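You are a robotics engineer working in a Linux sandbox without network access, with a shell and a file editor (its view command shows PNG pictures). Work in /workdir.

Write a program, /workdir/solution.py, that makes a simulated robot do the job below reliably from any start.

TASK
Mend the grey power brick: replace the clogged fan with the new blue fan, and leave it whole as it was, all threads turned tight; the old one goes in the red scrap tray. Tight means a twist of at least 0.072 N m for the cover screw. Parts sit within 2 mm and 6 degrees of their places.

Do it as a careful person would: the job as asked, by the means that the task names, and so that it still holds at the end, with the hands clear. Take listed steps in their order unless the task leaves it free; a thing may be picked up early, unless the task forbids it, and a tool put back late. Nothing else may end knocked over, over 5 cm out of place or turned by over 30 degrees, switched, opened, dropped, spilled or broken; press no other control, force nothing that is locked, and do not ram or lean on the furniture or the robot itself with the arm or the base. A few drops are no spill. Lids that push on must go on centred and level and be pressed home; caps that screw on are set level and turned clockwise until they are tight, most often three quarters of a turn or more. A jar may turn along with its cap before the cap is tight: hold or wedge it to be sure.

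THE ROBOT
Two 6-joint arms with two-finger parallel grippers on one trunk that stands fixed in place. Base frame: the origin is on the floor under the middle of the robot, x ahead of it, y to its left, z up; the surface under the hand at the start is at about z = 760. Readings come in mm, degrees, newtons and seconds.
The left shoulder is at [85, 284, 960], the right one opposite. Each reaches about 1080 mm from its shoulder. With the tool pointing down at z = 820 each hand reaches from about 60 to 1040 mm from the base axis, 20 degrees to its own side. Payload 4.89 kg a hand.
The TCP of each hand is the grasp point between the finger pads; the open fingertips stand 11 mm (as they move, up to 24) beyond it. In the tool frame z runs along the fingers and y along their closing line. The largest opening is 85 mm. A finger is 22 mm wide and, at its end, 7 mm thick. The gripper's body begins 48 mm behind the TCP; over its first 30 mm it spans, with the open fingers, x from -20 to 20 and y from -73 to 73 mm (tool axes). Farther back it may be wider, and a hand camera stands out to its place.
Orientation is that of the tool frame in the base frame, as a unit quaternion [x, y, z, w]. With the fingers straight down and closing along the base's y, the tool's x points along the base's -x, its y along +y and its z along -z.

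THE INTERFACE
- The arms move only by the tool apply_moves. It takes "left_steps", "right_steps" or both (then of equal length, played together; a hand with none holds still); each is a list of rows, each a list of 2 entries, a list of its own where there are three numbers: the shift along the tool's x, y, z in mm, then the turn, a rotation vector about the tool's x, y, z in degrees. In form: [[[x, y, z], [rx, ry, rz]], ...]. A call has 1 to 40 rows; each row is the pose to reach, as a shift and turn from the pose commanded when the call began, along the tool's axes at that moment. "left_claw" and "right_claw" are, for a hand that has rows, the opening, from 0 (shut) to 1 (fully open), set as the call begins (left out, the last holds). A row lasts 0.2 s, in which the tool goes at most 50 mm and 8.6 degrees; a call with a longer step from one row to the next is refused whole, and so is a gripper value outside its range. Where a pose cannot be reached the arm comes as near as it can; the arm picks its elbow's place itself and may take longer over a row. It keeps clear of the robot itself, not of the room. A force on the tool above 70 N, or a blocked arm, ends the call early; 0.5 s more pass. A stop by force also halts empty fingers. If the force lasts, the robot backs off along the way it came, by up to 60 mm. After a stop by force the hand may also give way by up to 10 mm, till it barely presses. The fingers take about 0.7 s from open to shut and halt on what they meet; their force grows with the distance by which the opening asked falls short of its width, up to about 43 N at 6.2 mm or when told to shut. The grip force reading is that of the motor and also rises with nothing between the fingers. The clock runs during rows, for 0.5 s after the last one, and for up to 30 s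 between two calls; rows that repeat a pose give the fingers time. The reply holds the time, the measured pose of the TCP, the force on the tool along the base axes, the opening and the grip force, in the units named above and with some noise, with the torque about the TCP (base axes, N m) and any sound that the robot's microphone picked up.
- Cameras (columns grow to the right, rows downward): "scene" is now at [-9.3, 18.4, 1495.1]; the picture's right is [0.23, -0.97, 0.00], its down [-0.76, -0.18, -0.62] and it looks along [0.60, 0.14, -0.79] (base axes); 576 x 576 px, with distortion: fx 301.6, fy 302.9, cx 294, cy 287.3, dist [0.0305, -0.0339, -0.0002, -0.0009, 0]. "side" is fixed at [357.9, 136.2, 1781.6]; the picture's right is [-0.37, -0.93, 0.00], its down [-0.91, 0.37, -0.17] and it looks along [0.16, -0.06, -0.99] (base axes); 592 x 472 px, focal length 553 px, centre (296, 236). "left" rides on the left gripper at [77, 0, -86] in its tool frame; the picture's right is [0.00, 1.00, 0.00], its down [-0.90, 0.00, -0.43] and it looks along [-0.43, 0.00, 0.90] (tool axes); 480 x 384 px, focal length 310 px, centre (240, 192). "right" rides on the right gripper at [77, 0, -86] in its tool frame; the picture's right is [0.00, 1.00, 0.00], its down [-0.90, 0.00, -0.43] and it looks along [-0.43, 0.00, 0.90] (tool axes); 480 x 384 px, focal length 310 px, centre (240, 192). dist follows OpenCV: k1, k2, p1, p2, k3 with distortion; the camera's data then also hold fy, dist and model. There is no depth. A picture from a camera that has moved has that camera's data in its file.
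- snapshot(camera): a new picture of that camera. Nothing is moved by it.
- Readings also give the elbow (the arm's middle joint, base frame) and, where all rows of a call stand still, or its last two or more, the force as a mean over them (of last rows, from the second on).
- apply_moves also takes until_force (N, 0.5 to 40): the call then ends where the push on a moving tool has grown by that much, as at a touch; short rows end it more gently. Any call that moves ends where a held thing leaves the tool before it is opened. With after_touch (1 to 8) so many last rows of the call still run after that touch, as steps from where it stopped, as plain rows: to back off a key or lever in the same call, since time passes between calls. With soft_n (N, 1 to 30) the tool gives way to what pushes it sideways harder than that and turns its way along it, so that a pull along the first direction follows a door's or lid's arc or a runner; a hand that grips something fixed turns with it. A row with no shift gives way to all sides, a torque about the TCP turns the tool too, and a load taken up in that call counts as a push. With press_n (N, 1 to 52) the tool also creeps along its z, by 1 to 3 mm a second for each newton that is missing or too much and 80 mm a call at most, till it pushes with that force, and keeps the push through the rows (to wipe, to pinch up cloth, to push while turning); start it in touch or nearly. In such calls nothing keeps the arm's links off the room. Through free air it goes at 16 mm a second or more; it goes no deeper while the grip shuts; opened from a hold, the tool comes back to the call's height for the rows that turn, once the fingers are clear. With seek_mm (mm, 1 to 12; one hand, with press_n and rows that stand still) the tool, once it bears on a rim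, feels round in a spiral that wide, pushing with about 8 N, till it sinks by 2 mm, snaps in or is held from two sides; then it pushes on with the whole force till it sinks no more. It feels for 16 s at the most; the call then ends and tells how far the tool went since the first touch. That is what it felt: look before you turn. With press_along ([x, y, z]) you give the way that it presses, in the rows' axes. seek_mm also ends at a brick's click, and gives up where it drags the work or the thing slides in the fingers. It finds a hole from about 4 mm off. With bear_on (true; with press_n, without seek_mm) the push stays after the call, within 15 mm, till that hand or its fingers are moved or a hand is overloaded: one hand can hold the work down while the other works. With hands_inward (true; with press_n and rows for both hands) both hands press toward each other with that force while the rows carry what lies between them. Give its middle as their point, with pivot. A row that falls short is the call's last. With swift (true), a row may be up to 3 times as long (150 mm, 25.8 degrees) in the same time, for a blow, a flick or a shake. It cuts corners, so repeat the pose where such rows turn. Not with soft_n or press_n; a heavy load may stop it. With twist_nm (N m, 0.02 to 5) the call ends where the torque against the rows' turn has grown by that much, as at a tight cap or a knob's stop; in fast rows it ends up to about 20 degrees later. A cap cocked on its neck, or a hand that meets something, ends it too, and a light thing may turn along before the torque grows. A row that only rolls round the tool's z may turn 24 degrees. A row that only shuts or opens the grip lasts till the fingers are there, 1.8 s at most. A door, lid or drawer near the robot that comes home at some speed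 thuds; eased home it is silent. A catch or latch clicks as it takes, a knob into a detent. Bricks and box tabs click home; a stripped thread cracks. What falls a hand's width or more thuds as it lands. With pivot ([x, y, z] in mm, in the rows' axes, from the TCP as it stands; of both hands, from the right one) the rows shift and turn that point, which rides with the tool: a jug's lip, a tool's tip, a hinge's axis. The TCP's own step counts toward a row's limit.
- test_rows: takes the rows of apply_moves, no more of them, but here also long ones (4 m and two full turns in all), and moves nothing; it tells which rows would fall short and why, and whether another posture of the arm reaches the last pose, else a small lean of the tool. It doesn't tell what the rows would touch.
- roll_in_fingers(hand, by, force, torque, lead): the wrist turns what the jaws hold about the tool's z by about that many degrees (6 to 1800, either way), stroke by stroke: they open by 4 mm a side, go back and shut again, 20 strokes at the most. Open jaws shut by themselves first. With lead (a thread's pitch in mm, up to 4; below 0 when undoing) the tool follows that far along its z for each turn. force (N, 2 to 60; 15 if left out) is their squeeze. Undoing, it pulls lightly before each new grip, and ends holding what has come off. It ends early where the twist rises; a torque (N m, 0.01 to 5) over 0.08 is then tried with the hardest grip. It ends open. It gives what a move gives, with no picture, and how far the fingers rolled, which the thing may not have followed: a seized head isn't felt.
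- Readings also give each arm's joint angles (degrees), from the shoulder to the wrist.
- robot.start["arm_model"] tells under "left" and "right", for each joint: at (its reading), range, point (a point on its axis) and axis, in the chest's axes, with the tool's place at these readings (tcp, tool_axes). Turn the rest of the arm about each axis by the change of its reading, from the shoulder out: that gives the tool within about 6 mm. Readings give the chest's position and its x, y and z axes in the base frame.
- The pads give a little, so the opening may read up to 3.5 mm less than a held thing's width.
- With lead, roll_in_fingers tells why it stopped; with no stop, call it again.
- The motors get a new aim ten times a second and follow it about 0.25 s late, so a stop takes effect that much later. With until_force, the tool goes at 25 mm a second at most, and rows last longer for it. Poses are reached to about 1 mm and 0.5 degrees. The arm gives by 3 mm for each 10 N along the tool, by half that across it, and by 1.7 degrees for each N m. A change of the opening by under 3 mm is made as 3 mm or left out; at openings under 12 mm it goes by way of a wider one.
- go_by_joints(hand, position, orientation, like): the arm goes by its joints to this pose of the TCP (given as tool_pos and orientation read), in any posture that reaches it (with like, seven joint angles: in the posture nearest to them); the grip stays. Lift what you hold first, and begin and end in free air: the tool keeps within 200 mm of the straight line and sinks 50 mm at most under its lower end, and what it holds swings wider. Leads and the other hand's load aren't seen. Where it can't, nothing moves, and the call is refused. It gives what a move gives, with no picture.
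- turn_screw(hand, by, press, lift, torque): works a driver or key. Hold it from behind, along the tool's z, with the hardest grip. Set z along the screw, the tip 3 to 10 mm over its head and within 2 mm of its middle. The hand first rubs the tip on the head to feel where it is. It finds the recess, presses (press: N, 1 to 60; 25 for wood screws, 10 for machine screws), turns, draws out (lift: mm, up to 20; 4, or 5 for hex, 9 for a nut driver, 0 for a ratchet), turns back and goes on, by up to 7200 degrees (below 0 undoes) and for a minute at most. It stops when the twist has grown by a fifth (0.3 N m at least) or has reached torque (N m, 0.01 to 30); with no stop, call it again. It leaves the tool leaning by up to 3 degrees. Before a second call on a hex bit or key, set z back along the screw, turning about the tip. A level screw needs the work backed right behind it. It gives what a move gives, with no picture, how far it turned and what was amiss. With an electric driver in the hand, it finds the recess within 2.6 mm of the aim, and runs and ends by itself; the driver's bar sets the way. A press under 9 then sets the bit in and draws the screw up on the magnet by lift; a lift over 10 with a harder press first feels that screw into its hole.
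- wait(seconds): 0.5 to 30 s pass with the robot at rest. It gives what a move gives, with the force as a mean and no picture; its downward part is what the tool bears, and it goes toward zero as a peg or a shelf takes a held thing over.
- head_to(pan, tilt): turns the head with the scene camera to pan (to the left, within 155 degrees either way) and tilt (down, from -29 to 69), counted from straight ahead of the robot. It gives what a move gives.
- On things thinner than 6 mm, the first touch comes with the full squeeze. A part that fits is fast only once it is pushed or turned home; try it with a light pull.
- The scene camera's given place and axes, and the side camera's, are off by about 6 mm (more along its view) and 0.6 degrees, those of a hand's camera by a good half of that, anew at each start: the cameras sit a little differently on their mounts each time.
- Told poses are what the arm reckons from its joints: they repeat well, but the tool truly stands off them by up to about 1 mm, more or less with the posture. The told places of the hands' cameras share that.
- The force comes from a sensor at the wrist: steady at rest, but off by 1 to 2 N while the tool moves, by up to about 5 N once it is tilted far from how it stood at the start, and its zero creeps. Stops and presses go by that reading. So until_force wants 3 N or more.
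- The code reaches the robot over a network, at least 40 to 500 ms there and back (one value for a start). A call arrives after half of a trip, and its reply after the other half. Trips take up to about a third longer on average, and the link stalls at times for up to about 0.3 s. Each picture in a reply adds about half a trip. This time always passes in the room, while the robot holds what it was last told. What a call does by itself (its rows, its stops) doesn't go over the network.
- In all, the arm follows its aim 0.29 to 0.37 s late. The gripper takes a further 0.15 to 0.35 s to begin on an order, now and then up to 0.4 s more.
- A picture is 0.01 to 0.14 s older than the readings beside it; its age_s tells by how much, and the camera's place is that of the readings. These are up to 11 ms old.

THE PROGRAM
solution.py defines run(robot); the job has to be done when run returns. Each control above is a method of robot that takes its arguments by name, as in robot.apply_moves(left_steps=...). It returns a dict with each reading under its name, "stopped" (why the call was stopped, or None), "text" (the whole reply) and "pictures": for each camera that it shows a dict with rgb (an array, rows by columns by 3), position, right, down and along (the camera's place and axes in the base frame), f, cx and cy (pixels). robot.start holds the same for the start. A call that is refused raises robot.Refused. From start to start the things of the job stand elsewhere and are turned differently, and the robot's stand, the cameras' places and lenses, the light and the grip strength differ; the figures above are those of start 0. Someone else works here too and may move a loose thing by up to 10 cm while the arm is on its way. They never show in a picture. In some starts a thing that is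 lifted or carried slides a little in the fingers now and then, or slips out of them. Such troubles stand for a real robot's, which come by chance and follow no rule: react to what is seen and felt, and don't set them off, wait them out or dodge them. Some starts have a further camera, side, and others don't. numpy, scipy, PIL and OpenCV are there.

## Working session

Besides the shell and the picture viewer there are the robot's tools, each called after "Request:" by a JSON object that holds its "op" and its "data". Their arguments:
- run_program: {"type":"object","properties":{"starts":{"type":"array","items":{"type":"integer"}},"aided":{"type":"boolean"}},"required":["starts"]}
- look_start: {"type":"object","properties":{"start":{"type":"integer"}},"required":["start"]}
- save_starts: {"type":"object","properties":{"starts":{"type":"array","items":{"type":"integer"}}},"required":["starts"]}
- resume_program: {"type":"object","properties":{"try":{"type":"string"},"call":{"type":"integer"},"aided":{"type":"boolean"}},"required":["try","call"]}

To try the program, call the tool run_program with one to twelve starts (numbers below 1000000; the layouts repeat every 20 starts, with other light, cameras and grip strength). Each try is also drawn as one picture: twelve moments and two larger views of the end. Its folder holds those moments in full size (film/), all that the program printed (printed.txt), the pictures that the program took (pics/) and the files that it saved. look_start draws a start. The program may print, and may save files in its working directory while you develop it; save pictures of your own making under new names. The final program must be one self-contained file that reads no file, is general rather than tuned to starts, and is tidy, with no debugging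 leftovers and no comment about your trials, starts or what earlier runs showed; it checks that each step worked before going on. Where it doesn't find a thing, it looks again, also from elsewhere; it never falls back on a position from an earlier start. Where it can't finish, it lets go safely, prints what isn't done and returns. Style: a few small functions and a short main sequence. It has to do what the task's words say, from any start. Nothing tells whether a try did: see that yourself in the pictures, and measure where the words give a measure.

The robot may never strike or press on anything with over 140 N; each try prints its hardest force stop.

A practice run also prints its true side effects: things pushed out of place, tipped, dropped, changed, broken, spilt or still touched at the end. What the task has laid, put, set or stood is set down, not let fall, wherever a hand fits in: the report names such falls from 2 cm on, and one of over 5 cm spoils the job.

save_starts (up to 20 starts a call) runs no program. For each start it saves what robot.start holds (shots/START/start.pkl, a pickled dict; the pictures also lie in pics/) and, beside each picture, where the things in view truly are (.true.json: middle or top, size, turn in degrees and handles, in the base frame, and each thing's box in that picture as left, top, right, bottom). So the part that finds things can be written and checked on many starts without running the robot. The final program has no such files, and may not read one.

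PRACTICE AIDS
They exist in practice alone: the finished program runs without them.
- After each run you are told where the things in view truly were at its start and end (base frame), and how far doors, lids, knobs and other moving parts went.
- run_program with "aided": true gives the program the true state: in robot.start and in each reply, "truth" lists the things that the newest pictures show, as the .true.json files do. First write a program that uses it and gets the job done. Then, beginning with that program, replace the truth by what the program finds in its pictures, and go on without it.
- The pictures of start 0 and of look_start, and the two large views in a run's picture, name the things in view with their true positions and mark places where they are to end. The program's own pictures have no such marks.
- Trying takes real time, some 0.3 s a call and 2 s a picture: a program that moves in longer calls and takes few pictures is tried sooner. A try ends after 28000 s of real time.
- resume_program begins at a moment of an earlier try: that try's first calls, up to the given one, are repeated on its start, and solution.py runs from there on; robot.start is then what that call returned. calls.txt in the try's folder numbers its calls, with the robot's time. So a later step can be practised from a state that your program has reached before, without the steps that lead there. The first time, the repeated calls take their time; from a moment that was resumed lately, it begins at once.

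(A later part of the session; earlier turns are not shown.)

```bash
cd /workdir; mkdir -p dev; cat > dev/summ.py <<'E'
import pickle,json,glob,sys
for s in range(20):
    d=pickle.load(open(f'shots/{s}/start.pkl','rb'))
    th={}
    for f in sorted(glob.glob(f'shots/{s}/pics/*.true.json')):
        for t in json.load(open(f))['things']:
            key=(t['name'],tuple(t.get('centre',t.get('top',[0]))))
            th.setdefault(key,(t,[]))
            if 'box' in t: th[key][1].append(f.split('_')[-1].split('.')[0])
    print('== start',s,'L',d['left_tool_pos'],'R',d['right_tool_pos'],'head',d['head pan, tilt'],list(d['pictures']), 'chest',d['chest position'],d['chest axes'][0])
    others=[]
    for k,(t,c) in th.items():
        if any(w in t['name'] for w in ['brick','fan','screw','scrap','dish','driver']):
            print('   ',t['name'],t.get('centre',t.get('top')),t.get('size'),t.get('yaw'),t.get('foot_top_z'),t.get('handles',''),c)
        else: others.append(t['name'])
    print('   others',others)
E
python3 dev/summ.py
```

```text
== start 0 L [583.3, 378.9, 1075.0] R [553.5, -88.7, 1062.9] head [13.5, 51.8] ['scene', 'right', 'left', 'side'] chest [-0.0, -0.1, 960.2] [1.0, 0.0002, 0.0]
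    grey power brick [759.0, 216.0, 777.0] [170.0, 58.0, 35.0] -137.0 [760.0, 795.0]  ['left', 'right', 'scene', 'side']
    new blue fan [681.0, 106.0, 765.0] [40.0, 40.0, 10.0] 23.0 [760.0, 770.0]  ['left', 'right', 'scene', 'side']
    brick cover [759.0, 216.0, 797.0] [170.0, 58.0, 21.0] -137.0 [787.0, 808.0]  ['left', 'right', 'scene', 'side']
    cover screw [801.0, 282.0, 799.0] [9.0, 9.0, 26.0] -137.0 [786.0, 812.0]  ['left']
    cover screw [828.0, 253.0, 799.0] [9.0, 9.0, 26.0] -137.0 [786.0, 812.0]  ['left', 'right']
    cover screw [690.0, 178.0, 799.0] [9.0, 9.0, 26.0] -137.0 [786.0, 812.0]  ['left', 'right']
    cover screw [718.0, 149.0, 799.0] [9.0, 9.0, 26.0] -137.0 [786.0, 812.0]  ['left', 'right']
    scrap [387.0, -52.0, 764.0] [104.0, 79.0] -138.0 None  []
    red scrap tray [387.0, -52.0, 771.0] [110.0, 85.0, 22.0] -138.0 [760.0, 782.0]  ['right', 'scene', 'side']
    cross screwdriver [563.0, 175.0, 775.0] [204.0, 34.0, 31.0] -149.0 [760.0, 791.0] [[612.0, 204.0, 775.0]] ['left', 'right', 'scene', 'side']
   others ['laptop power button', 'cleaning cloth', 'laptop lid', 'pen', 'stapler arm', 'laptop']
== start 1 L [632.8, 202.1, 1005.8] R [517.4, -365.5, 1044.9] head [-6.9, 43.7] ['scene', 'right', 'left', 'side'] chest [-0.1, 0.0, 959.9] [1.0, 0.0002, 0.0]
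    grey power brick [602.0, -94.0, 777.0] [170.0, 58.0, 35.0] -134.0 [760.0, 795.0]  ['left', 'right', 'scene', 'side']
    new blue fan [758.0, 174.0, 765.0] [40.0, 40.0, 10.0] -151.0 [760.0, 770.0]  ['left', 'scene', 'side']
    brick cover [602.0, -94.0, 797.0] [170.0, 58.0, 21.0] -134.0 [787.0, 808.0]  ['left', 'right', 'scene', 'side']
    cover screw [535.0, -136.0, 799.0] [9.0, 9.0, 26.0] -134.0 [786.0, 812.0]  ['right']
    cover screw [564.0, -163.0, 799.0] [9.0, 9.0, 26.0] -134.0 [786.0, 812.0]  ['right']
    scrap [452.0, -90.0, 764.0] [104.0, 79.0] -112.0 None  []
    cross screwdriver [574.0, 78.0, 775.0] [204.0, 34.0, 31.0] -133.0 [760.0, 791.0] [[613.0, 119.0, 775.0]] ['left', 'scene', 'side']
    red scrap tray [452.0, -90.0, 771.0] [110.0, 85.0, 22.0] -112.0 [760.0, 782.0]  ['right', 'scene', 'side']
    parts dish [972.0, 103.0, 770.0] [108.0, 105.0, 21.0] -135.0 [760.0, 781.0]  ['left', 'scene', 'side']
   others ['cleaning cloth', 'pen', 'stapler arm', 'stapler']
== start 2 L [574.8, 223.7, 1082.6] R [620.5, -174.1, 1103.9] head [-7.0, 42.4] ['scene', 'right', 'left', 'side'] chest [0.1, 0.2, 960.1] [1.0, -0.0002, 0.0]
    grey power brick [867.0, 87.0, 777.0] [170.0, 58.0, 35.0] -92.0 [760.0, 795.0]  ['left', 'right', 'scene', 'side']
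    new blue fan [773.0, -10.0, 765.0] [40.0, 40.0, 10.0] -68.0 [760.0, 770.0]  ['left', 'right', 'scene', 'side']
    brick cover [867.0, 87.0, 797.0] [170.0, 58.0, 21.0] -92.0 [787.0, 808.0]  ['left', 'right', 'scene', 'side']
    cover screw [850.0, 164.0, 799.0] [9.0, 9.0, 26.0] -92.0 [786.0, 812.0]  ['right', 'side']
    cover screw [890.0, 163.0, 799.0] [9.0, 9.0, 26.0] -92.0 [786.0, 812.0]  ['right', 'side']
    cover screw [844.0, 12.0, 799.0] [9.0, 9.0, 26.0] -92.0 [786.0, 812.0]  ['side']
    cover screw [884.0, 11.0, 799.0] [9.0, 9.0, 26.0] -92.0 [786.0, 812.0]  ['side']
    scrap [772.0, -166.0, 764.0] [104.0, 79.0] -103.0 None  []
    cross screwdriver [761.0, 152.0, 775.0] [204.0, 34.0, 31.0] -79.0 [760.0, 791.0] [[751.0, 208.0, 775.0]] ['left', 'right', 'scene', 'side']
    red scrap tray [772.0, -166.0, 771.0] [110.0, 85.0, 22.0] -103.0 [760.0, 782.0]  ['left', 'right', 'scene', 'side']
   others []
== start 3 L [616.9, 442.3, 1100.5] R [537.3, -160.1, 1080.3] head [6.1, 55.0] ['scene', 'right', 'left', 'side'] chest [0.0, -0.2, 960.0] [1.0, 0.0, 0.0]
    grey power brick [711.0, 136.0, 777.0] [170.0, 58.0, 35.0] -106.0 [760.0, 795.0]  ['left', 'right', 'scene']
    new blue fan [575.0, -18.0, 765.0] [40.0, 40.0, 10.0] -77.0 [760.0, 770.0]  ['right', 'scene', 'side']
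    brick cover [711.0, 136.0, 797.0] [170.0, 58.0, 21.0] -106.0 [787.0, 808.0]  ['left', 'right', 'scene', 'side']
    cover screw [714.0, 214.0, 799.0] [9.0, 9.0, 26.0] -106.0 [786.0, 812.0]  ['left']
    cover screw [752.0, 203.0, 799.0] [9.0, 9.0, 26.0] -106.0 [786.0, 812.0]  ['left']
    cover screw [671.0, 69.0, 799.0] [9.0, 9.0, 26.0] -106.0 [786.0, 812.0]  ['right']
    cover screw [709.0, 57.0, 799.0] [9.0, 9.0, 26.0] -106.0 [786.0, 812.0]  ['right']
    scrap [406.0, -106.0, 764.0] [104.0, 79.0] 129.0 None  []
    red scrap tray [406.0, -106.0, 771.0] [110.0, 85.0, 22.0] 129.0 [760.0, 782.0]  ['right', 'scene', 'side']
    cross screwdriver [518.0, 129.0, 775.0] [204.0, 34.0, 31.0] -135.0 [760.0, 791.0] [[557.0, 169.0, 775.0]] ['left', 'right', 'scene', 'side']
   others ['laptop power button', 'cleaning cloth', 'laptop lid', 'pen']
== start 4 L [554.2, 338.0, 1077.2] R [615.6, -140.9, 1069.6] head [-2.2, 31.5] ['scene', 'right', 'left', 'side'] chest [-0.1, 0.0, 959.9] [1.0, -0.0002, 0.0]
    grey power brick [865.0, 138.0, 777.0] [170.0, 58.0, 35.0] -101.0 [760.0, 795.0]  ['left', 'right', 'scene', 'side']
    new blue fan [851.0, -44.0, 765.0] [40.0, 40.0, 10.0] 31.0 [760.0, 770.0]  ['left', 'right', 'scene', 'side']
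    brick cover [865.0, 138.0, 797.0] [170.0, 58.0, 21.0] -101.0 [787.0, 808.0]  ['left', 'right', 'scene', 'side']
    cover screw [860.0, 216.0, 799.0] [9.0, 9.0, 26.0] -101.0 [786.0, 812.0]  ['side']
    cover screw [899.0, 209.0, 799.0] [9.0, 9.0, 26.0] -101.0 [786.0, 812.0]  ['right', 'side']
    cover screw [832.0, 67.0, 799.0] [9.0, 9.0, 26.0] -101.0 [786.0, 812.0]  ['side']
    cover screw [871.0, 60.0, 799.0] [9.0, 9.0, 26.0] -101.0 [786.0, 812.0]  ['side']
    scrap [793.0, -221.0, 764.0] [104.0, 79.0] -70.0 None  []
    cross screwdriver [733.0, -28.0, 775.0] [204.0, 34.0, 31.0] -96.0 [760.0, 791.0] [[739.0, 28.0, 775.0]] ['left', 'right', 'scene', 'side']
    red scrap tray [793.0, -221.0, 771.0] [110.0, 85.0, 22.0] -70.0 [760.0, 782.0]  ['right', 'scene', 'side']
   others []
== start 5 L [509.5, 303.1, 1014.5] R [524.8, -196.4, 1094.5] head [-8.1, 53.0] ['scene', 'right', 'left', 'side'] chest [-0.1, 0.1, 960.1] [1.0, 0.0, 0.0]
    grey power brick [689.0, 75.0, 777.0] [170.0, 58.0, 35.0] -146.0 [760.0, 795.0]  ['left', 'right', 'scene', 'side']
    new blue fan [450.0, 20.0, 765.0] [40.0, 40.0, 10.0] -134.0 [760.0, 770.0]  ['right', 'scene', 'side']
    brick cover [689.0, 75.0, 797.0] [170.0, 58.0, 21.0] -146.0 [787.0, 808.0]  ['left', 'right', 'scene', 'side']
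    cover screw [741.0, 134.0, 799.0] [9.0, 9.0, 26.0] -146.0 [786.0, 812.0]  ['right']
    cover screw [763.0, 101.0, 799.0] [9.0, 9.0, 26.0] -146.0 [786.0, 812.0]  ['right']
    cover screw [615.0, 49.0, 799.0] [9.0, 9.0, 26.0] -146.0 [786.0, 812.0]  ['left', 'right']
    cover screw [637.0, 16.0, 799.0] [9.0, 9.0, 26.0] -146.0 [786.0, 812.0]  ['right']
    scrap [395.0, -113.0, 764.0] [104.0, 79.0] -110.0 None  []
    cross screwdriver [576.0, 91.0, 775.0] [204.0, 34.0, 31.0] -138.0 [760.0, 791.0] [[618.0, 129.0, 775.0]] ['left', 'right', 'scene', 'side']
    red scrap tray [395.0, -113.0, 771.0] [110.0, 85.0, 22.0] -110.0 [760.0, 782.0]  ['right', 'scene', 'side']
   others ['cleaning cloth', 'laptop lid', 'pen']
== start 6 L [636.3, 471.9, 1025.5] R [550.1, -106.8, 1060.7] head [9.2, 54.3] ['scene', 'right', 'left', 'side'] chest [0.0, -0.2, 960.2] [1.0, 0.0002, 0.0]
    grey power brick [766.0, 213.0, 777.0] [170.0, 58.0, 35.0] -135.0 [760.0, 795.0]  ['left', 'right', 'scene', 'side']
    new blue fan [562.0, 24.0, 765.0] [40.0, 40.0, 10.0] 148.0 [760.0, 770.0]  ['right', 'scene', 'side']
    brick cover [766.0, 213.0, 797.0] [170.0, 58.0, 21.0] -135.0 [787.0, 808.0]  ['left', 'right', 'scene', 'side']
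    cover screw [806.0, 281.0, 799.0] [9.0, 9.0, 26.0] -135.0 [786.0, 812.0]  ['left']
    cover screw [834.0, 253.0, 799.0] [9.0, 9.0, 26.0] -135.0 [786.0, 812.0]  ['left']
    cover screw [698.0, 174.0, 799.0] [9.0, 9.0, 26.0] -135.0 [786.0, 812.0]  ['right']
    cover screw [726.0, 146.0, 799.0] [9.0, 9.0, 26.0] -135.0 [786.0, 812.0]  ['right']
    scrap [444.0, -111.0, 764.0] [104.0, 79.0] -101.0 None  []
    red scrap tray [444.0, -111.0, 771.0] [110.0, 85.0, 22.0] -101.0 [760.0, 782.0]  ['right', 'scene', 'side']
    cross screwdriver [593.0, 150.0, 775.0] [204.0, 34.0, 31.0] -138.0 [760.0, 791.0] [[635.0, 188.0, 775.0]] ['left', 'right', 'scene', 'side']
   others ['laptop power button', 'cleaning cloth', 'laptop lid', 'pen']
== start 7 L [628.1, 398.6, 1002.2] R [529.9, -182.8, 1108.9] head [1.7, 54.5] ['scene', 'right', 'left', 'side'] chest [0.1, -0.1, 960.1] [1.0, 0.0, 0.0]
    grey power brick [705.0, 126.0, 777.0] [170.0, 58.0, 35.0] -130.0 [760.0, 795.0]  ['left', 'right', 'scene', 'side']
    new blue fan [582.0, -4.0, 765.0] [40.0, 40.0, 10.0] -5.0 [760.0, 770.0]  ['right', 'scene', 'side']
    brick cover [705.0, 126.0, 797.0] [170.0, 58.0, 21.0] -130.0 [787.0, 808.0]  ['left', 'right', 'scene', 'side']
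    cover screw [739.0, 197.0, 799.0] [9.0, 9.0, 26.0] -130.0 [786.0, 812.0]  ['left', 'side']
    cover screw [770.0, 171.0, 799.0] [9.0, 9.0, 26.0] -130.0 [786.0, 812.0]  ['left', 'right', 'side']
    cover screw [641.0, 81.0, 799.0] [9.0, 9.0, 26.0] -130.0 [786.0, 812.0]  ['right']
    cover screw [672.0, 55.0, 799.0] [9.0, 9.0, 26.0] -130.0 [786.0, 812.0]  ['right']
    scrap [349.0, -82.0, 764.0] [104.0, 79.0] -137.0 None  []
    cross screwdriver [577.0, 140.0, 775.0] [204.0, 34.0, 31.0] -145.0 [760.0, 791.0] [[624.0, 172.0, 775.0]] ['left', 'right', 'scene', 'side']
    red scrap tray [349.0, -82.0, 771.0] [110.0, 85.0, 22.0] -137.0 [760.0, 782.0]  ['right', 'scene', 'side']
   others ['cleaning cloth', 'laptop lid', 'pen']
== start 8 L [435.7, 411.2, 1072.9] R [473.1, -39.5, 1110.1] head [7.4, 44.9] ['scene', 'right', 'left', 'side'] chest [0.1, 0.1, 960.2] [1.0, 0.0, 0.0]
    grey power brick [697.0, 204.0, 777.0] [170.0, 58.0, 35.0] -155.0 [760.0, 795.0]  ['left', 'right', 'scene', 'side']
    new blue fan [558.0, 110.0, 765.0] [40.0, 40.0, 10.0] -110.0 [760.0, 770.0]  ['left', 'right', 'scene', 'side']
    brick cover [697.0, 204.0, 797.0] [170.0, 58.0, 21.0] -155.0 [787.0, 808.0]  ['left', 'right', 'scene', 'side']
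    cover screw [757.0, 254.0, 799.0] [9.0, 9.0, 26.0] -155.0 [786.0, 812.0]  ['left', 'side']
    cover screw [774.0, 218.0, 799.0] [9.0, 9.0, 26.0] -155.0 [786.0, 812.0]  ['left', 'side']
    cover screw [620.0, 189.0, 799.0] [9.0, 9.0, 26.0] -155.0 [786.0, 812.0]  ['left', 'right', 'side']
    cover screw [637.0, 153.0, 799.0] [9.0, 9.0, 26.0] -155.0 [786.0, 812.0]  ['left', 'right', 'side']
    scrap [459.0, 33.0, 764.0] [104.0, 79.0] -36.0 None  []
    red scrap tray [459.0, 33.0, 771.0] [110.0, 85.0, 22.0] -36.0 [760.0, 782.0]  ['right', 'scene', 'side']
    cross screwdriver [548.0, 196.0, 775.0] [204.0, 34.0, 31.0] -132.0 [760.0, 791.0] [[586.0, 238.0, 775.0]] ['left', 'right', 'scene', 'side']
   others ['cleaning cloth']
== start 9 L [658.9, 322.4, 1108.0] R [640.5, -298.3, 1005.0] head [-4.4, 54.9] ['scene', 'right', 'left', 'side'] chest [-0.1, 0.4, 960.2] [1.0, 0.0002, 0.0]
    grey power brick [634.0, 10.0, 777.0] [170.0, 58.0, 35.0] -141.0 [760.0, 795.0]  ['left', 'scene', 'side']
    new blue fan [456.0, -27.0, 765.0] [40.0, 40.0, 10.0] -103.0 [760.0, 770.0]  ['scene', 'side']
    brick cover [634.0, 10.0, 797.0] [170.0, 58.0, 21.0] -141.0 [787.0, 808.0]  ['left', 'scene', 'side']
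    cover screw [681.0, 73.0, 799.0] [9.0, 9.0, 26.0] -141.0 [786.0, 812.0]  ['left', 'side']
    cover screw [706.0, 42.0, 799.0] [9.0, 9.0, 26.0] -141.0 [786.0, 812.0]  ['left', 'side']
    scrap [404.0, -150.0, 764.0] [104.0, 79.0] -101.0 None  []
    red scrap tray [404.0, -150.0, 771.0] [110.0, 85.0, 22.0] -101.0 [760.0, 782.0]  ['scene', 'side']
    cross screwdriver [593.0, 139.0, 775.0] [204.0, 34.0, 31.0] -104.0 [760.0, 791.0] [[606.0, 194.0, 775.0]] ['left', 'scene', 'side']
   others ['cleaning cloth', 'laptop lid', 'pen', 'stapler arm', 'laptop power button', 'stapler', 'laptop']
== start 10 L [516.6, 216.7, 1058.1] R [645.6, -206.2, 1027.5] head [3.3, 53.2] ['scene', 'right', 'left', 'side'] chest [-0.1, -0.1, 959.8] [1.0, 0.0002, 0.0]
    grey power brick [669.0, 68.0, 777.0] [170.0, 58.0, 35.0] -150.0 [760.0, 795.0]  ['left', 'right', 'scene', 'side']
    new blue fan [777.0, 274.0, 765.0] [40.0, 40.0, 10.0] -29.0 [760.0, 770.0]  ['left', 'scene', 'side']
    brick cover [669.0, 68.0, 797.0] [170.0, 58.0, 21.0] -150.0 [787.0, 808.0]  ['left', 'right', 'scene', 'side']
    cover screw [725.0, 123.0, 799.0] [9.0, 9.0, 26.0] -150.0 [786.0, 812.0]  ['left']
    cover screw [745.0, 88.0, 799.0] [9.0, 9.0, 26.0] -150.0 [786.0, 812.0]  ['left']
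    cover screw [593.0, 47.0, 799.0] [9.0, 9.0, 26.0] -150.0 [786.0, 812.0]  ['left']
    cover screw [614.0, 12.0, 799.0] [9.0, 9.0, 26.0] -150.0 [786.0, 812.0]  ['left', 'right']
    scrap [399.0, -59.0, 764.0] [104.0, 79.0] -104.0 None  []
    cross screwdriver [542.0, 89.0, 775.0] [204.0, 34.0, 31.0] -139.0 [760.0, 791.0] [[585.0, 126.0, 775.0]] ['left', 'scene', 'side']
    red scrap tray [399.0, -59.0, 771.0] [110.0, 85.0, 22.0] -104.0 [760.0, 782.0]  ['left', 'scene', 'side']
   others ['cleaning cloth', 'laptop power button', 'laptop lid', 'pen', 'stapler arm', 'stapler']
== start 11 L [595.2, 283.0, 1019.8] R [654.2, -296.9, 1090.1] head [-4.7, 52.8] ['scene', 'right', 'left', 'side'] chest [0.1, 0.2, 959.9] [1.0, 0.0, 0.0]
    grey power brick [786.0, 51.0, 777.0] [170.0, 58.0, 35.0] -145.0 [760.0, 795.0]  ['left', 'right', 'scene', 'side']
    new blue fan [643.0, -73.0, 765.0] [40.0, 40.0, 10.0] -79.0 [760.0, 770.0]  ['right', 'scene', 'side']
    brick cover [786.0, 51.0, 797.0] [170.0, 58.0, 21.0] -145.0 [787.0, 808.0]  ['left', 'right', 'scene', 'side']
    cover screw [712.0, 24.0, 799.0] [9.0, 9.0, 26.0] -145.0 [786.0, 812.0]  ['left']
    cover screw [735.0, -8.0, 799.0] [9.0, 9.0, 26.0] -145.0 [786.0, 812.0]  ['right']
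    scrap [523.0, -166.0, 764.0] [104.0, 79.0] -169.0 None  []
    cross screwdriver [596.0, 59.0, 775.0] [204.0, 34.0, 31.0] -127.0 [760.0, 791.0] [[630.0, 105.0, 775.0]] ['left', 'right', 'scene', 'side']
    red scrap tray [523.0, -166.0, 771.0] [110.0, 85.0, 22.0] -169.0 [760.0, 782.0]  ['right', 'scene', 'side']
   others ['cleaning cloth', 'laptop power button', 'laptop lid', 'pen', 'stapler arm', 'stapler']
== start 12 L [682.3, 350.0, 1013.6] R [660.0, -234.0, 1041.5] head [-1.3, 50.6] ['scene', 'right', 'left', 'side'] chest [-0.1, -0.1, 960.0] [1.0, 0.0002, 0.0]
    grey power brick [783.0, 151.0, 777.0] [170.0, 58.0, 35.0] -141.0 [760.0, 795.0]  ['left', 'scene', 'side']
    new blue fan [615.0, 32.0, 765.0] [40.0, 40.0, 10.0] -89.0 [760.0, 770.0]  ['right', 'scene', 'side']
    brick cover [783.0, 151.0, 797.0] [170.0, 58.0, 21.0] -141.0 [787.0, 808.0]  ['left', 'scene', 'side']
    cover screw [712.0, 119.0, 799.0] [9.0, 9.0, 26.0] -141.0 [786.0, 812.0]  ['left']
    scrap [458.0, -114.0, 764.0] [104.0, 79.0] 171.0 None  []
    cross screwdriver [606.0, 129.0, 775.0] [204.0, 34.0, 31.0] -142.0 [760.0, 791.0] [[650.0, 164.0, 775.0]] ['left', 'scene', 'side']
    red scrap tray [458.0, -114.0, 771.0] [110.0, 85.0, 22.0] 171.0 [760.0, 782.0]  ['scene', 'side']
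   others ['cleaning cloth', 'laptop power button', 'laptop lid', 'pen', 'stapler arm', 'stapler', 'laptop']
== start 13 L [609.5, 460.1, 1047.5] R [550.1, -107.7, 1074.8] head [4.2, 35.0] ['scene', 'right', 'left', 'side'] chest [-0.0, 0.2, 960.1] [1.0, -0.0002, 0.0]
    grey power brick [850.0, 194.0, 777.0] [170.0, 58.0, 35.0] -100.0 [760.0, 795.0]  ['left', 'right', 'scene', 'side']
    new blue fan [879.0, -49.0, 765.0] [40.0, 40.0, 10.0] 88.0 [760.0, 770.0]  ['right', 'scene', 'side']
    brick cover [850.0, 194.0, 797.0] [170.0, 58.0, 21.0] -100.0 [787.0, 808.0]  ['left', 'right', 'scene', 'side']
    cover screw [883.0, 265.0, 799.0] [9.0, 9.0, 26.0] -100.0 [786.0, 812.0]  ['right']
    scrap [790.0, -270.0, 764.0] [104.0, 79.0] -96.0 None  []
    cross screwdriver [783.0, -57.0, 775.0] [204.0, 34.0, 31.0] -110.0 [760.0, 791.0] [[803.0, -4.0, 775.0]] ['right', 'scene', 'side']
    red scrap tray [790.0, -270.0, 771.0] [110.0, 85.0, 22.0] -96.0 [760.0, 782.0]  ['right', 'scene', 'side']
   others ['yellow cloth']
== start 14 L [601.9, 337.2, 1037.5] R [598.1, -205.2, 1052.8] head [0.4, 55.5] ['scene', 'right', 'left', 'side'] chest [-0.1, -0.0, 959.9] [1.0, 0.0, 0.0]
    grey power brick [706.0, 53.0, 777.0] [170.0, 58.0, 35.0] -138.0 [760.0, 795.0]  ['left', 'right', 'scene', 'side']
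    new blue fan [579.0, -47.0, 765.0] [40.0, 40.0, 10.0] 113.0 [760.0, 770.0]  ['right', 'scene', 'side']
    brick cover [706.0, 53.0, 797.0] [170.0, 58.0, 21.0] -138.0 [787.0, 808.0]  ['left', 'right', 'scene', 'side']
    cover screw [750.0, 118.0, 799.0] [9.0, 9.0, 26.0] -138.0 [786.0, 812.0]  ['left']
    cover screw [776.0, 88.0, 799.0] [9.0, 9.0, 26.0] -138.0 [786.0, 812.0]  ['left', 'right']
    cover screw [636.0, 18.0, 799.0] [9.0, 9.0, 26.0] -138.0 [786.0, 812.0]  ['right']
    cover screw [662.0, -12.0, 799.0] [9.0, 9.0, 26.0] -138.0 [786.0, 812.0]  ['right']
    scrap [438.0, -80.0, 764.0] [104.0, 79.0] 125.0 None  []
    cross screwdriver [623.0, 115.0, 775.0] [204.0, 34.0, 31.0] -149.0 [760.0, 791.0] [[671.0, 143.0, 775.0]] ['left', 'right', 'scene', 'side']
    red scrap tray [438.0, -80.0, 771.0] [110.0, 85.0, 22.0] 125.0 [760.0, 782.0]  ['right', 'scene', 'side']
   others ['cleaning cloth', 'laptop power button', 'pen', 'laptop lid', 'stapler arm', 'stapler']
== start 15 L [630.7, 381.0, 1031.8] R [632.0, -143.3, 1024.6] head [-1.7, 51.8] ['scene', 'right', 'left', 'side'] chest [-0.1, 0.0, 960.1] [1.0, 0.0002, 0.0]
    grey power brick [624.0, 100.0, 777.0] [170.0, 58.0, 35.0] -140.0 [760.0, 795.0]  ['left', 'right', 'scene', 'side']
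    new blue fan [454.0, 133.0, 765.0] [40.0, 40.0, 10.0] -141.0 [760.0, 770.0]  ['scene', 'side']
    brick cover [624.0, 100.0, 797.0] [170.0, 58.0, 21.0] -140.0 [787.0, 808.0]  ['left', 'right', 'scene', 'side']
    cover screw [669.0, 164.0, 799.0] [9.0, 9.0, 26.0] -140.0 [786.0, 812.0]  ['left', 'side']
    cover screw [695.0, 134.0, 799.0] [9.0, 9.0, 26.0] -140.0 [786.0, 812.0]  ['left', 'side']
    cover screw [553.0, 67.0, 799.0] [9.0, 9.0, 26.0] -140.0 [786.0, 812.0]  ['right', 'side']
    cover screw [578.0, 36.0, 799.0] [9.0, 9.0, 26.0] -140.0 [786.0, 812.0]  ['right', 'side']
    scrap [379.0, 28.0, 764.0] [104.0, 79.0] -143.0 None  []
    cross screwdriver [607.0, 219.0, 775.0] [204.0, 34.0, 31.0] -148.0 [760.0, 791.0] [[655.0, 248.0, 775.0]] ['left', 'scene', 'side']
    red scrap tray [379.0, 28.0, 771.0] [110.0, 85.0, 22.0] -143.0 [760.0, 782.0]  ['scene', 'side']
   others ['cleaning cloth', 'laptop power button', 'laptop lid', 'pen', 'stapler arm', 'stapler']
== start 16 L [559.2, 357.2, 1103.0] R [545.0, -131.0, 1040.5] head [-11.8, 52.7] ['scene', 'right', 'left', 'side'] chest [-0.3, 0.1, 960.1] [1.0, 0.0002, 0.0]
    grey power brick [767.0, 108.0, 777.0] [170.0, 58.0, 35.0] -121.0 [760.0, 795.0]  ['left', 'right', 'scene', 'side']
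    new blue fan [657.0, -23.0, 765.0] [40.0, 40.0, 10.0] 98.0 [760.0, 770.0]  ['right', 'scene', 'side']
    brick cover [767.0, 108.0, 797.0] [170.0, 58.0, 21.0] -121.0 [787.0, 808.0]  ['left', 'right', 'scene', 'side']
    cover screw [790.0, 183.0, 799.0] [9.0, 9.0, 26.0] -121.0 [786.0, 812.0]  ['right']
    cover screw [711.0, 53.0, 799.0] [9.0, 9.0, 26.0] -121.0 [786.0, 812.0]  ['left']
    cover screw [745.0, 32.0, 799.0] [9.0, 9.0, 26.0] -121.0 [786.0, 812.0]  ['left']
    scrap [462.0, -152.0, 764.0] [104.0, 79.0] -143.0 None  []
    red scrap tray [462.0, -152.0, 771.0] [110.0, 85.0, 22.0] -143.0 [760.0, 782.0]  ['right', 'scene', 'side']
    cross screwdriver [574.0, 103.0, 775.0] [204.0, 34.0, 31.0] -138.0 [760.0, 791.0] [[616.0, 141.0, 775.0]] ['left', 'right', 'scene', 'side']
   others ['cleaning cloth', 'laptop power button', 'pen', 'laptop lid']
== start 17 L [539.8, 299.7, 1067.5] R [533.8, -170.6, 1060.6] head [6.0, 34.2] ['scene', 'right', 'left', 'side'] chest [0.0, 0.0, 960.0] [1.0, -0.0002, 0.0]
    grey power brick [885.0, 120.0, 777.0] [170.0, 58.0, 35.0] -90.0 [760.0, 795.0]  ['left', 'right', 'scene', 'side']
    new blue fan [888.0, -78.0, 765.0] [40.0, 40.0, 10.0] -66.0 [760.0, 770.0]  ['left', 'right', 'scene', 'side']
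    brick cover [885.0, 120.0, 797.0] [170.0, 58.0, 21.0] -90.0 [787.0, 808.0]  ['left', 'right', 'scene', 'side']
    cover screw [865.0, 196.0, 799.0] [9.0, 9.0, 26.0] -90.0 [786.0, 812.0]  ['right']
    scrap [790.0, -194.0, 764.0] [104.0, 79.0] 65.0 None  []
    red scrap tray [790.0, -194.0, 771.0] [110.0, 85.0, 22.0] 65.0 [760.0, 782.0]  ['right', 'scene', 'side']
    cross screwdriver [782.0, 7.0, 775.0] [204.0, 34.0, 31.0] -93.0 [760.0, 791.0] [[786.0, 63.0, 775.0]] ['left', 'right', 'scene', 'side']
   others []
== start 18 L [501.8, 250.5, 1110.9] R [576.7, -174.2, 1052.1] head [-1.5, 47.9] ['scene', 'right', 'left', 'side'] chest [-0.2, -0.0, 960.2] [1.0, 0.0, 0.0]
    grey power brick [796.0, 149.0, 777.0] [170.0, 58.0, 35.0] -156.0 [760.0, 795.0]  ['left', 'right', 'scene', 'side']
    new blue fan [655.0, 54.0, 765.0] [40.0, 40.0, 10.0] 150.0 [760.0, 770.0]  ['left', 'right', 'scene', 'side']
    brick cover [796.0, 149.0, 797.0] [170.0, 58.0, 21.0] -156.0 [787.0, 808.0]  ['left', 'right', 'scene', 'side']
    cover screw [718.0, 136.0, 799.0] [9.0, 9.0, 26.0] -156.0 [786.0, 812.0]  ['left']
    cover screw [735.0, 100.0, 799.0] [9.0, 9.0, 26.0] -156.0 [786.0, 812.0]  ['right']
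    scrap [528.0, -102.0, 764.0] [104.0, 79.0] 146.0 None  []
    red scrap tray [528.0, -102.0, 771.0] [110.0, 85.0, 22.0] 146.0 [760.0, 782.0]  ['left', 'right', 'scene', 'side']
    cross screwdriver [607.0, 113.0, 775.0] [204.0, 34.0, 31.0] -134.0 [760.0, 791.0] [[646.0, 154.0, 775.0]] ['left', 'right', 'scene', 'side']
   others ['cleaning cloth', 'laptop power button', 'pen', 'laptop lid', 'stapler arm']
== start 19 L [208.2, 916.0, 1022.7] R [466.1, 85.2, 1061.4] head [43.3, 51.3] ['scene', 'right', 'left', 'side'] chest [-0.0, -0.0, 960.0] [1.0, -0.0002, 0.0]
    grey power brick [361.0, 653.0, 777.0] [170.0, 58.0, 35.0] -81.0 [760.0, 795.0]  ['left', 'side']
    new blue fan [435.0, 496.0, 765.0] [40.0, 40.0, 10.0] 174.0 [760.0, 770.0]  ['scene', 'side']
    brick cover [361.0, 653.0, 797.0] [170.0, 58.0, 21.0] -81.0 [787.0, 808.0]  ['left', 'side']
    cover screw [329.0, 724.0, 799.0] [9.0, 9.0, 26.0] -81.0 [786.0, 812.0]  ['left']
    scrap [337.0, 194.0, 764.0] [104.0, 79.0] -59.0 None  []
    red scrap tray [337.0, 194.0, 771.0] [110.0, 85.0, 22.0] -59.0 [760.0, 782.0]  ['right', 'scene', 'side']
   others ['yellow cloth', 'cleaning cloth', 'pen', 'laptop power button']
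```

```bash
cd /workdir; cat > dev/mont.py <<'E'
import pickle,numpy as np,cv2
for cam in ['side','scene']:
  for g in range(0,20,6):
    ims=[]
    for s in range(g,min(g+6,20)):
        d=pickle.load(open(f'shots/{s}/start.pkl','rb'))
        im=d['pictures'][cam]['rgb'][:,:,::-1].copy()
        im=cv2.resize(im,(600,int(600*im.shape[0]/im.shape[1])))
        c=np.zeros((600 if cam=='scene' else 480,600,3),np.uint8); h=min(im.shape[0],c.shape[0]); c[:h]=im[:h]
        cv2.putText(c,str(s),(5,25),0,0.9,(0,255,255),2); ims.append(c)
    while len(ims)<6: ims.append(np.zeros_like(ims[0]))
    cv2.imwrite(f'dev/m_{cam}_{g}.png',np.vstack([np.hstack(ims[:3]),np.hstack(ims[3:])]))
for s in range(20):
    d=pickle.load(open(f'shots/{s}/start.pkl','rb'))
    print(s,[(c,p['rgb'].shape[:2],p['f']) for c,p in d['pictures'].items()], d['pictures']['side']['position'])
E
python3 dev/mont.py
```

```text
0 [('scene', (576, 576), 301.6), ('right', (384, 480), 310.0), ('left', (384, 480), 310.0), ('side', (472, 592), 552.6)] [ 357.9  136.2 1781.6]
1 [('scene', (576, 576), 301.6), ('right', (384, 480), 310.0), ('left', (384, 480), 310.0), ('side', (472, 592), 501.4)] [ 337.    -6.5 1730.6]
2 [('scene', (576, 576), 302.8), ('right', (384, 480), 310.0), ('left', (384, 480), 310.0), ('side', (472, 592), 602.5)] [ 770.9   58.2 1690.8]
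3 [('scene', (576, 576), 313.0), ('right', (384, 480), 310.0), ('left', (384, 480), 310.0), ('side', (472, 592), 563.7)] [ 711.9  114.6 1797.2]
4 [('scene', (576, 576), 315.8), ('right', (384, 480), 310.0), ('left', (384, 480), 310.0), ('side', (472, 592), 648.4)] [ 518.3   96.4 1737.5]
5 [('scene', (576, 576), 311.4), ('right', (384, 480), 310.0), ('left', (384, 480), 310.0), ('side', (472, 592), 549.5)] [ 401.5  126.4 1725.5]
6 [('scene', (576, 576), 300.0), ('right', (384, 480), 310.0), ('left', (384, 480), 310.0), ('side', (472, 592), 454.4)] [ 697.   303.7 1758.4]
7 [('scene', (576, 576), 300.3), ('right', (384, 480), 310.0), ('left', (384, 480), 310.0), ('side', (472, 592), 571.4)] [ 585.1  354.2 1730.2]
8 [('scene', (576, 576), 300.7), ('right', (384, 480), 310.0), ('left', (384, 480), 310.0), ('side', (472, 592), 648.4)] [ 320.   195.1 1729.8]
9 [('scene', (576, 576), 300.4), ('right', (384, 480), 310.0), ('left', (384, 480), 310.0), ('side', (472, 592), 648.4)] [ 435.1   -9.3 1806.9]
10 [('scene', (576, 576), 321.9), ('right', (384, 480), 310.0), ('left', (384, 480), 310.0), ('side', (472, 592), 645.7)] [ 289.3 -202.1 1745.1]
11 [('scene', (576, 576), 301.9), ('right', (384, 480), 310.0), ('left', (384, 480), 310.0), ('side', (472, 592), 439.7)] [ 360.   -47.7 1697.5]
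12 [('scene', (576, 576), 304.5), ('right', (384, 480), 310.0), ('left', (384, 480), 310.0), ('side', (472, 592), 648.4)] [ 166.    43.5 2063. ]
13 [('scene', (576, 576), 304.8), ('right', (384, 480), 310.0), ('left', (384, 480), 310.0), ('side', (472, 592), 542.9)] [ 980.3 -171.8 1760.6]
14 [('scene', (576, 576), 301.7), ('right', (384, 480), 310.0), ('left', (384, 480), 310.0), ('side', (472, 592), 541.4)] [ 362.5  184.1 1712.7]
15 [('scene', (576, 576), 313.1), ('right', (384, 480), 310.0), ('left', (384, 480), 310.0), ('side', (472, 592), 648.4)] [ 478.8  -71.3 1772. ]
16 [('scene', (576, 576), 300.9), ('right', (384, 480), 310.0), ('left', (384, 480), 310.0), ('side', (472, 592), 526.3)] [ 219.   106.4 1720.5]
17 [('scene', (576, 576), 307.1), ('right', (384, 480), 310.0), ('left', (384, 480), 310.0), ('side', (472, 592), 471.1)] [ 768.1  -59.6 1738.5]
18 [('scene', (576, 576), 302.3), ('right', (384, 480), 310.0), ('left', (384, 480), 310.0), ('side', (472, 592), 575.3)] [ 484.    76.7 1748.7]
19 [('scene', (576, 576), 301.9), ('right', (384, 480), 310.0), ('left', (384, 480), 310.0), ('side', (472, 592), 516.9)] [ 604.9  693.7 1805.8]
```

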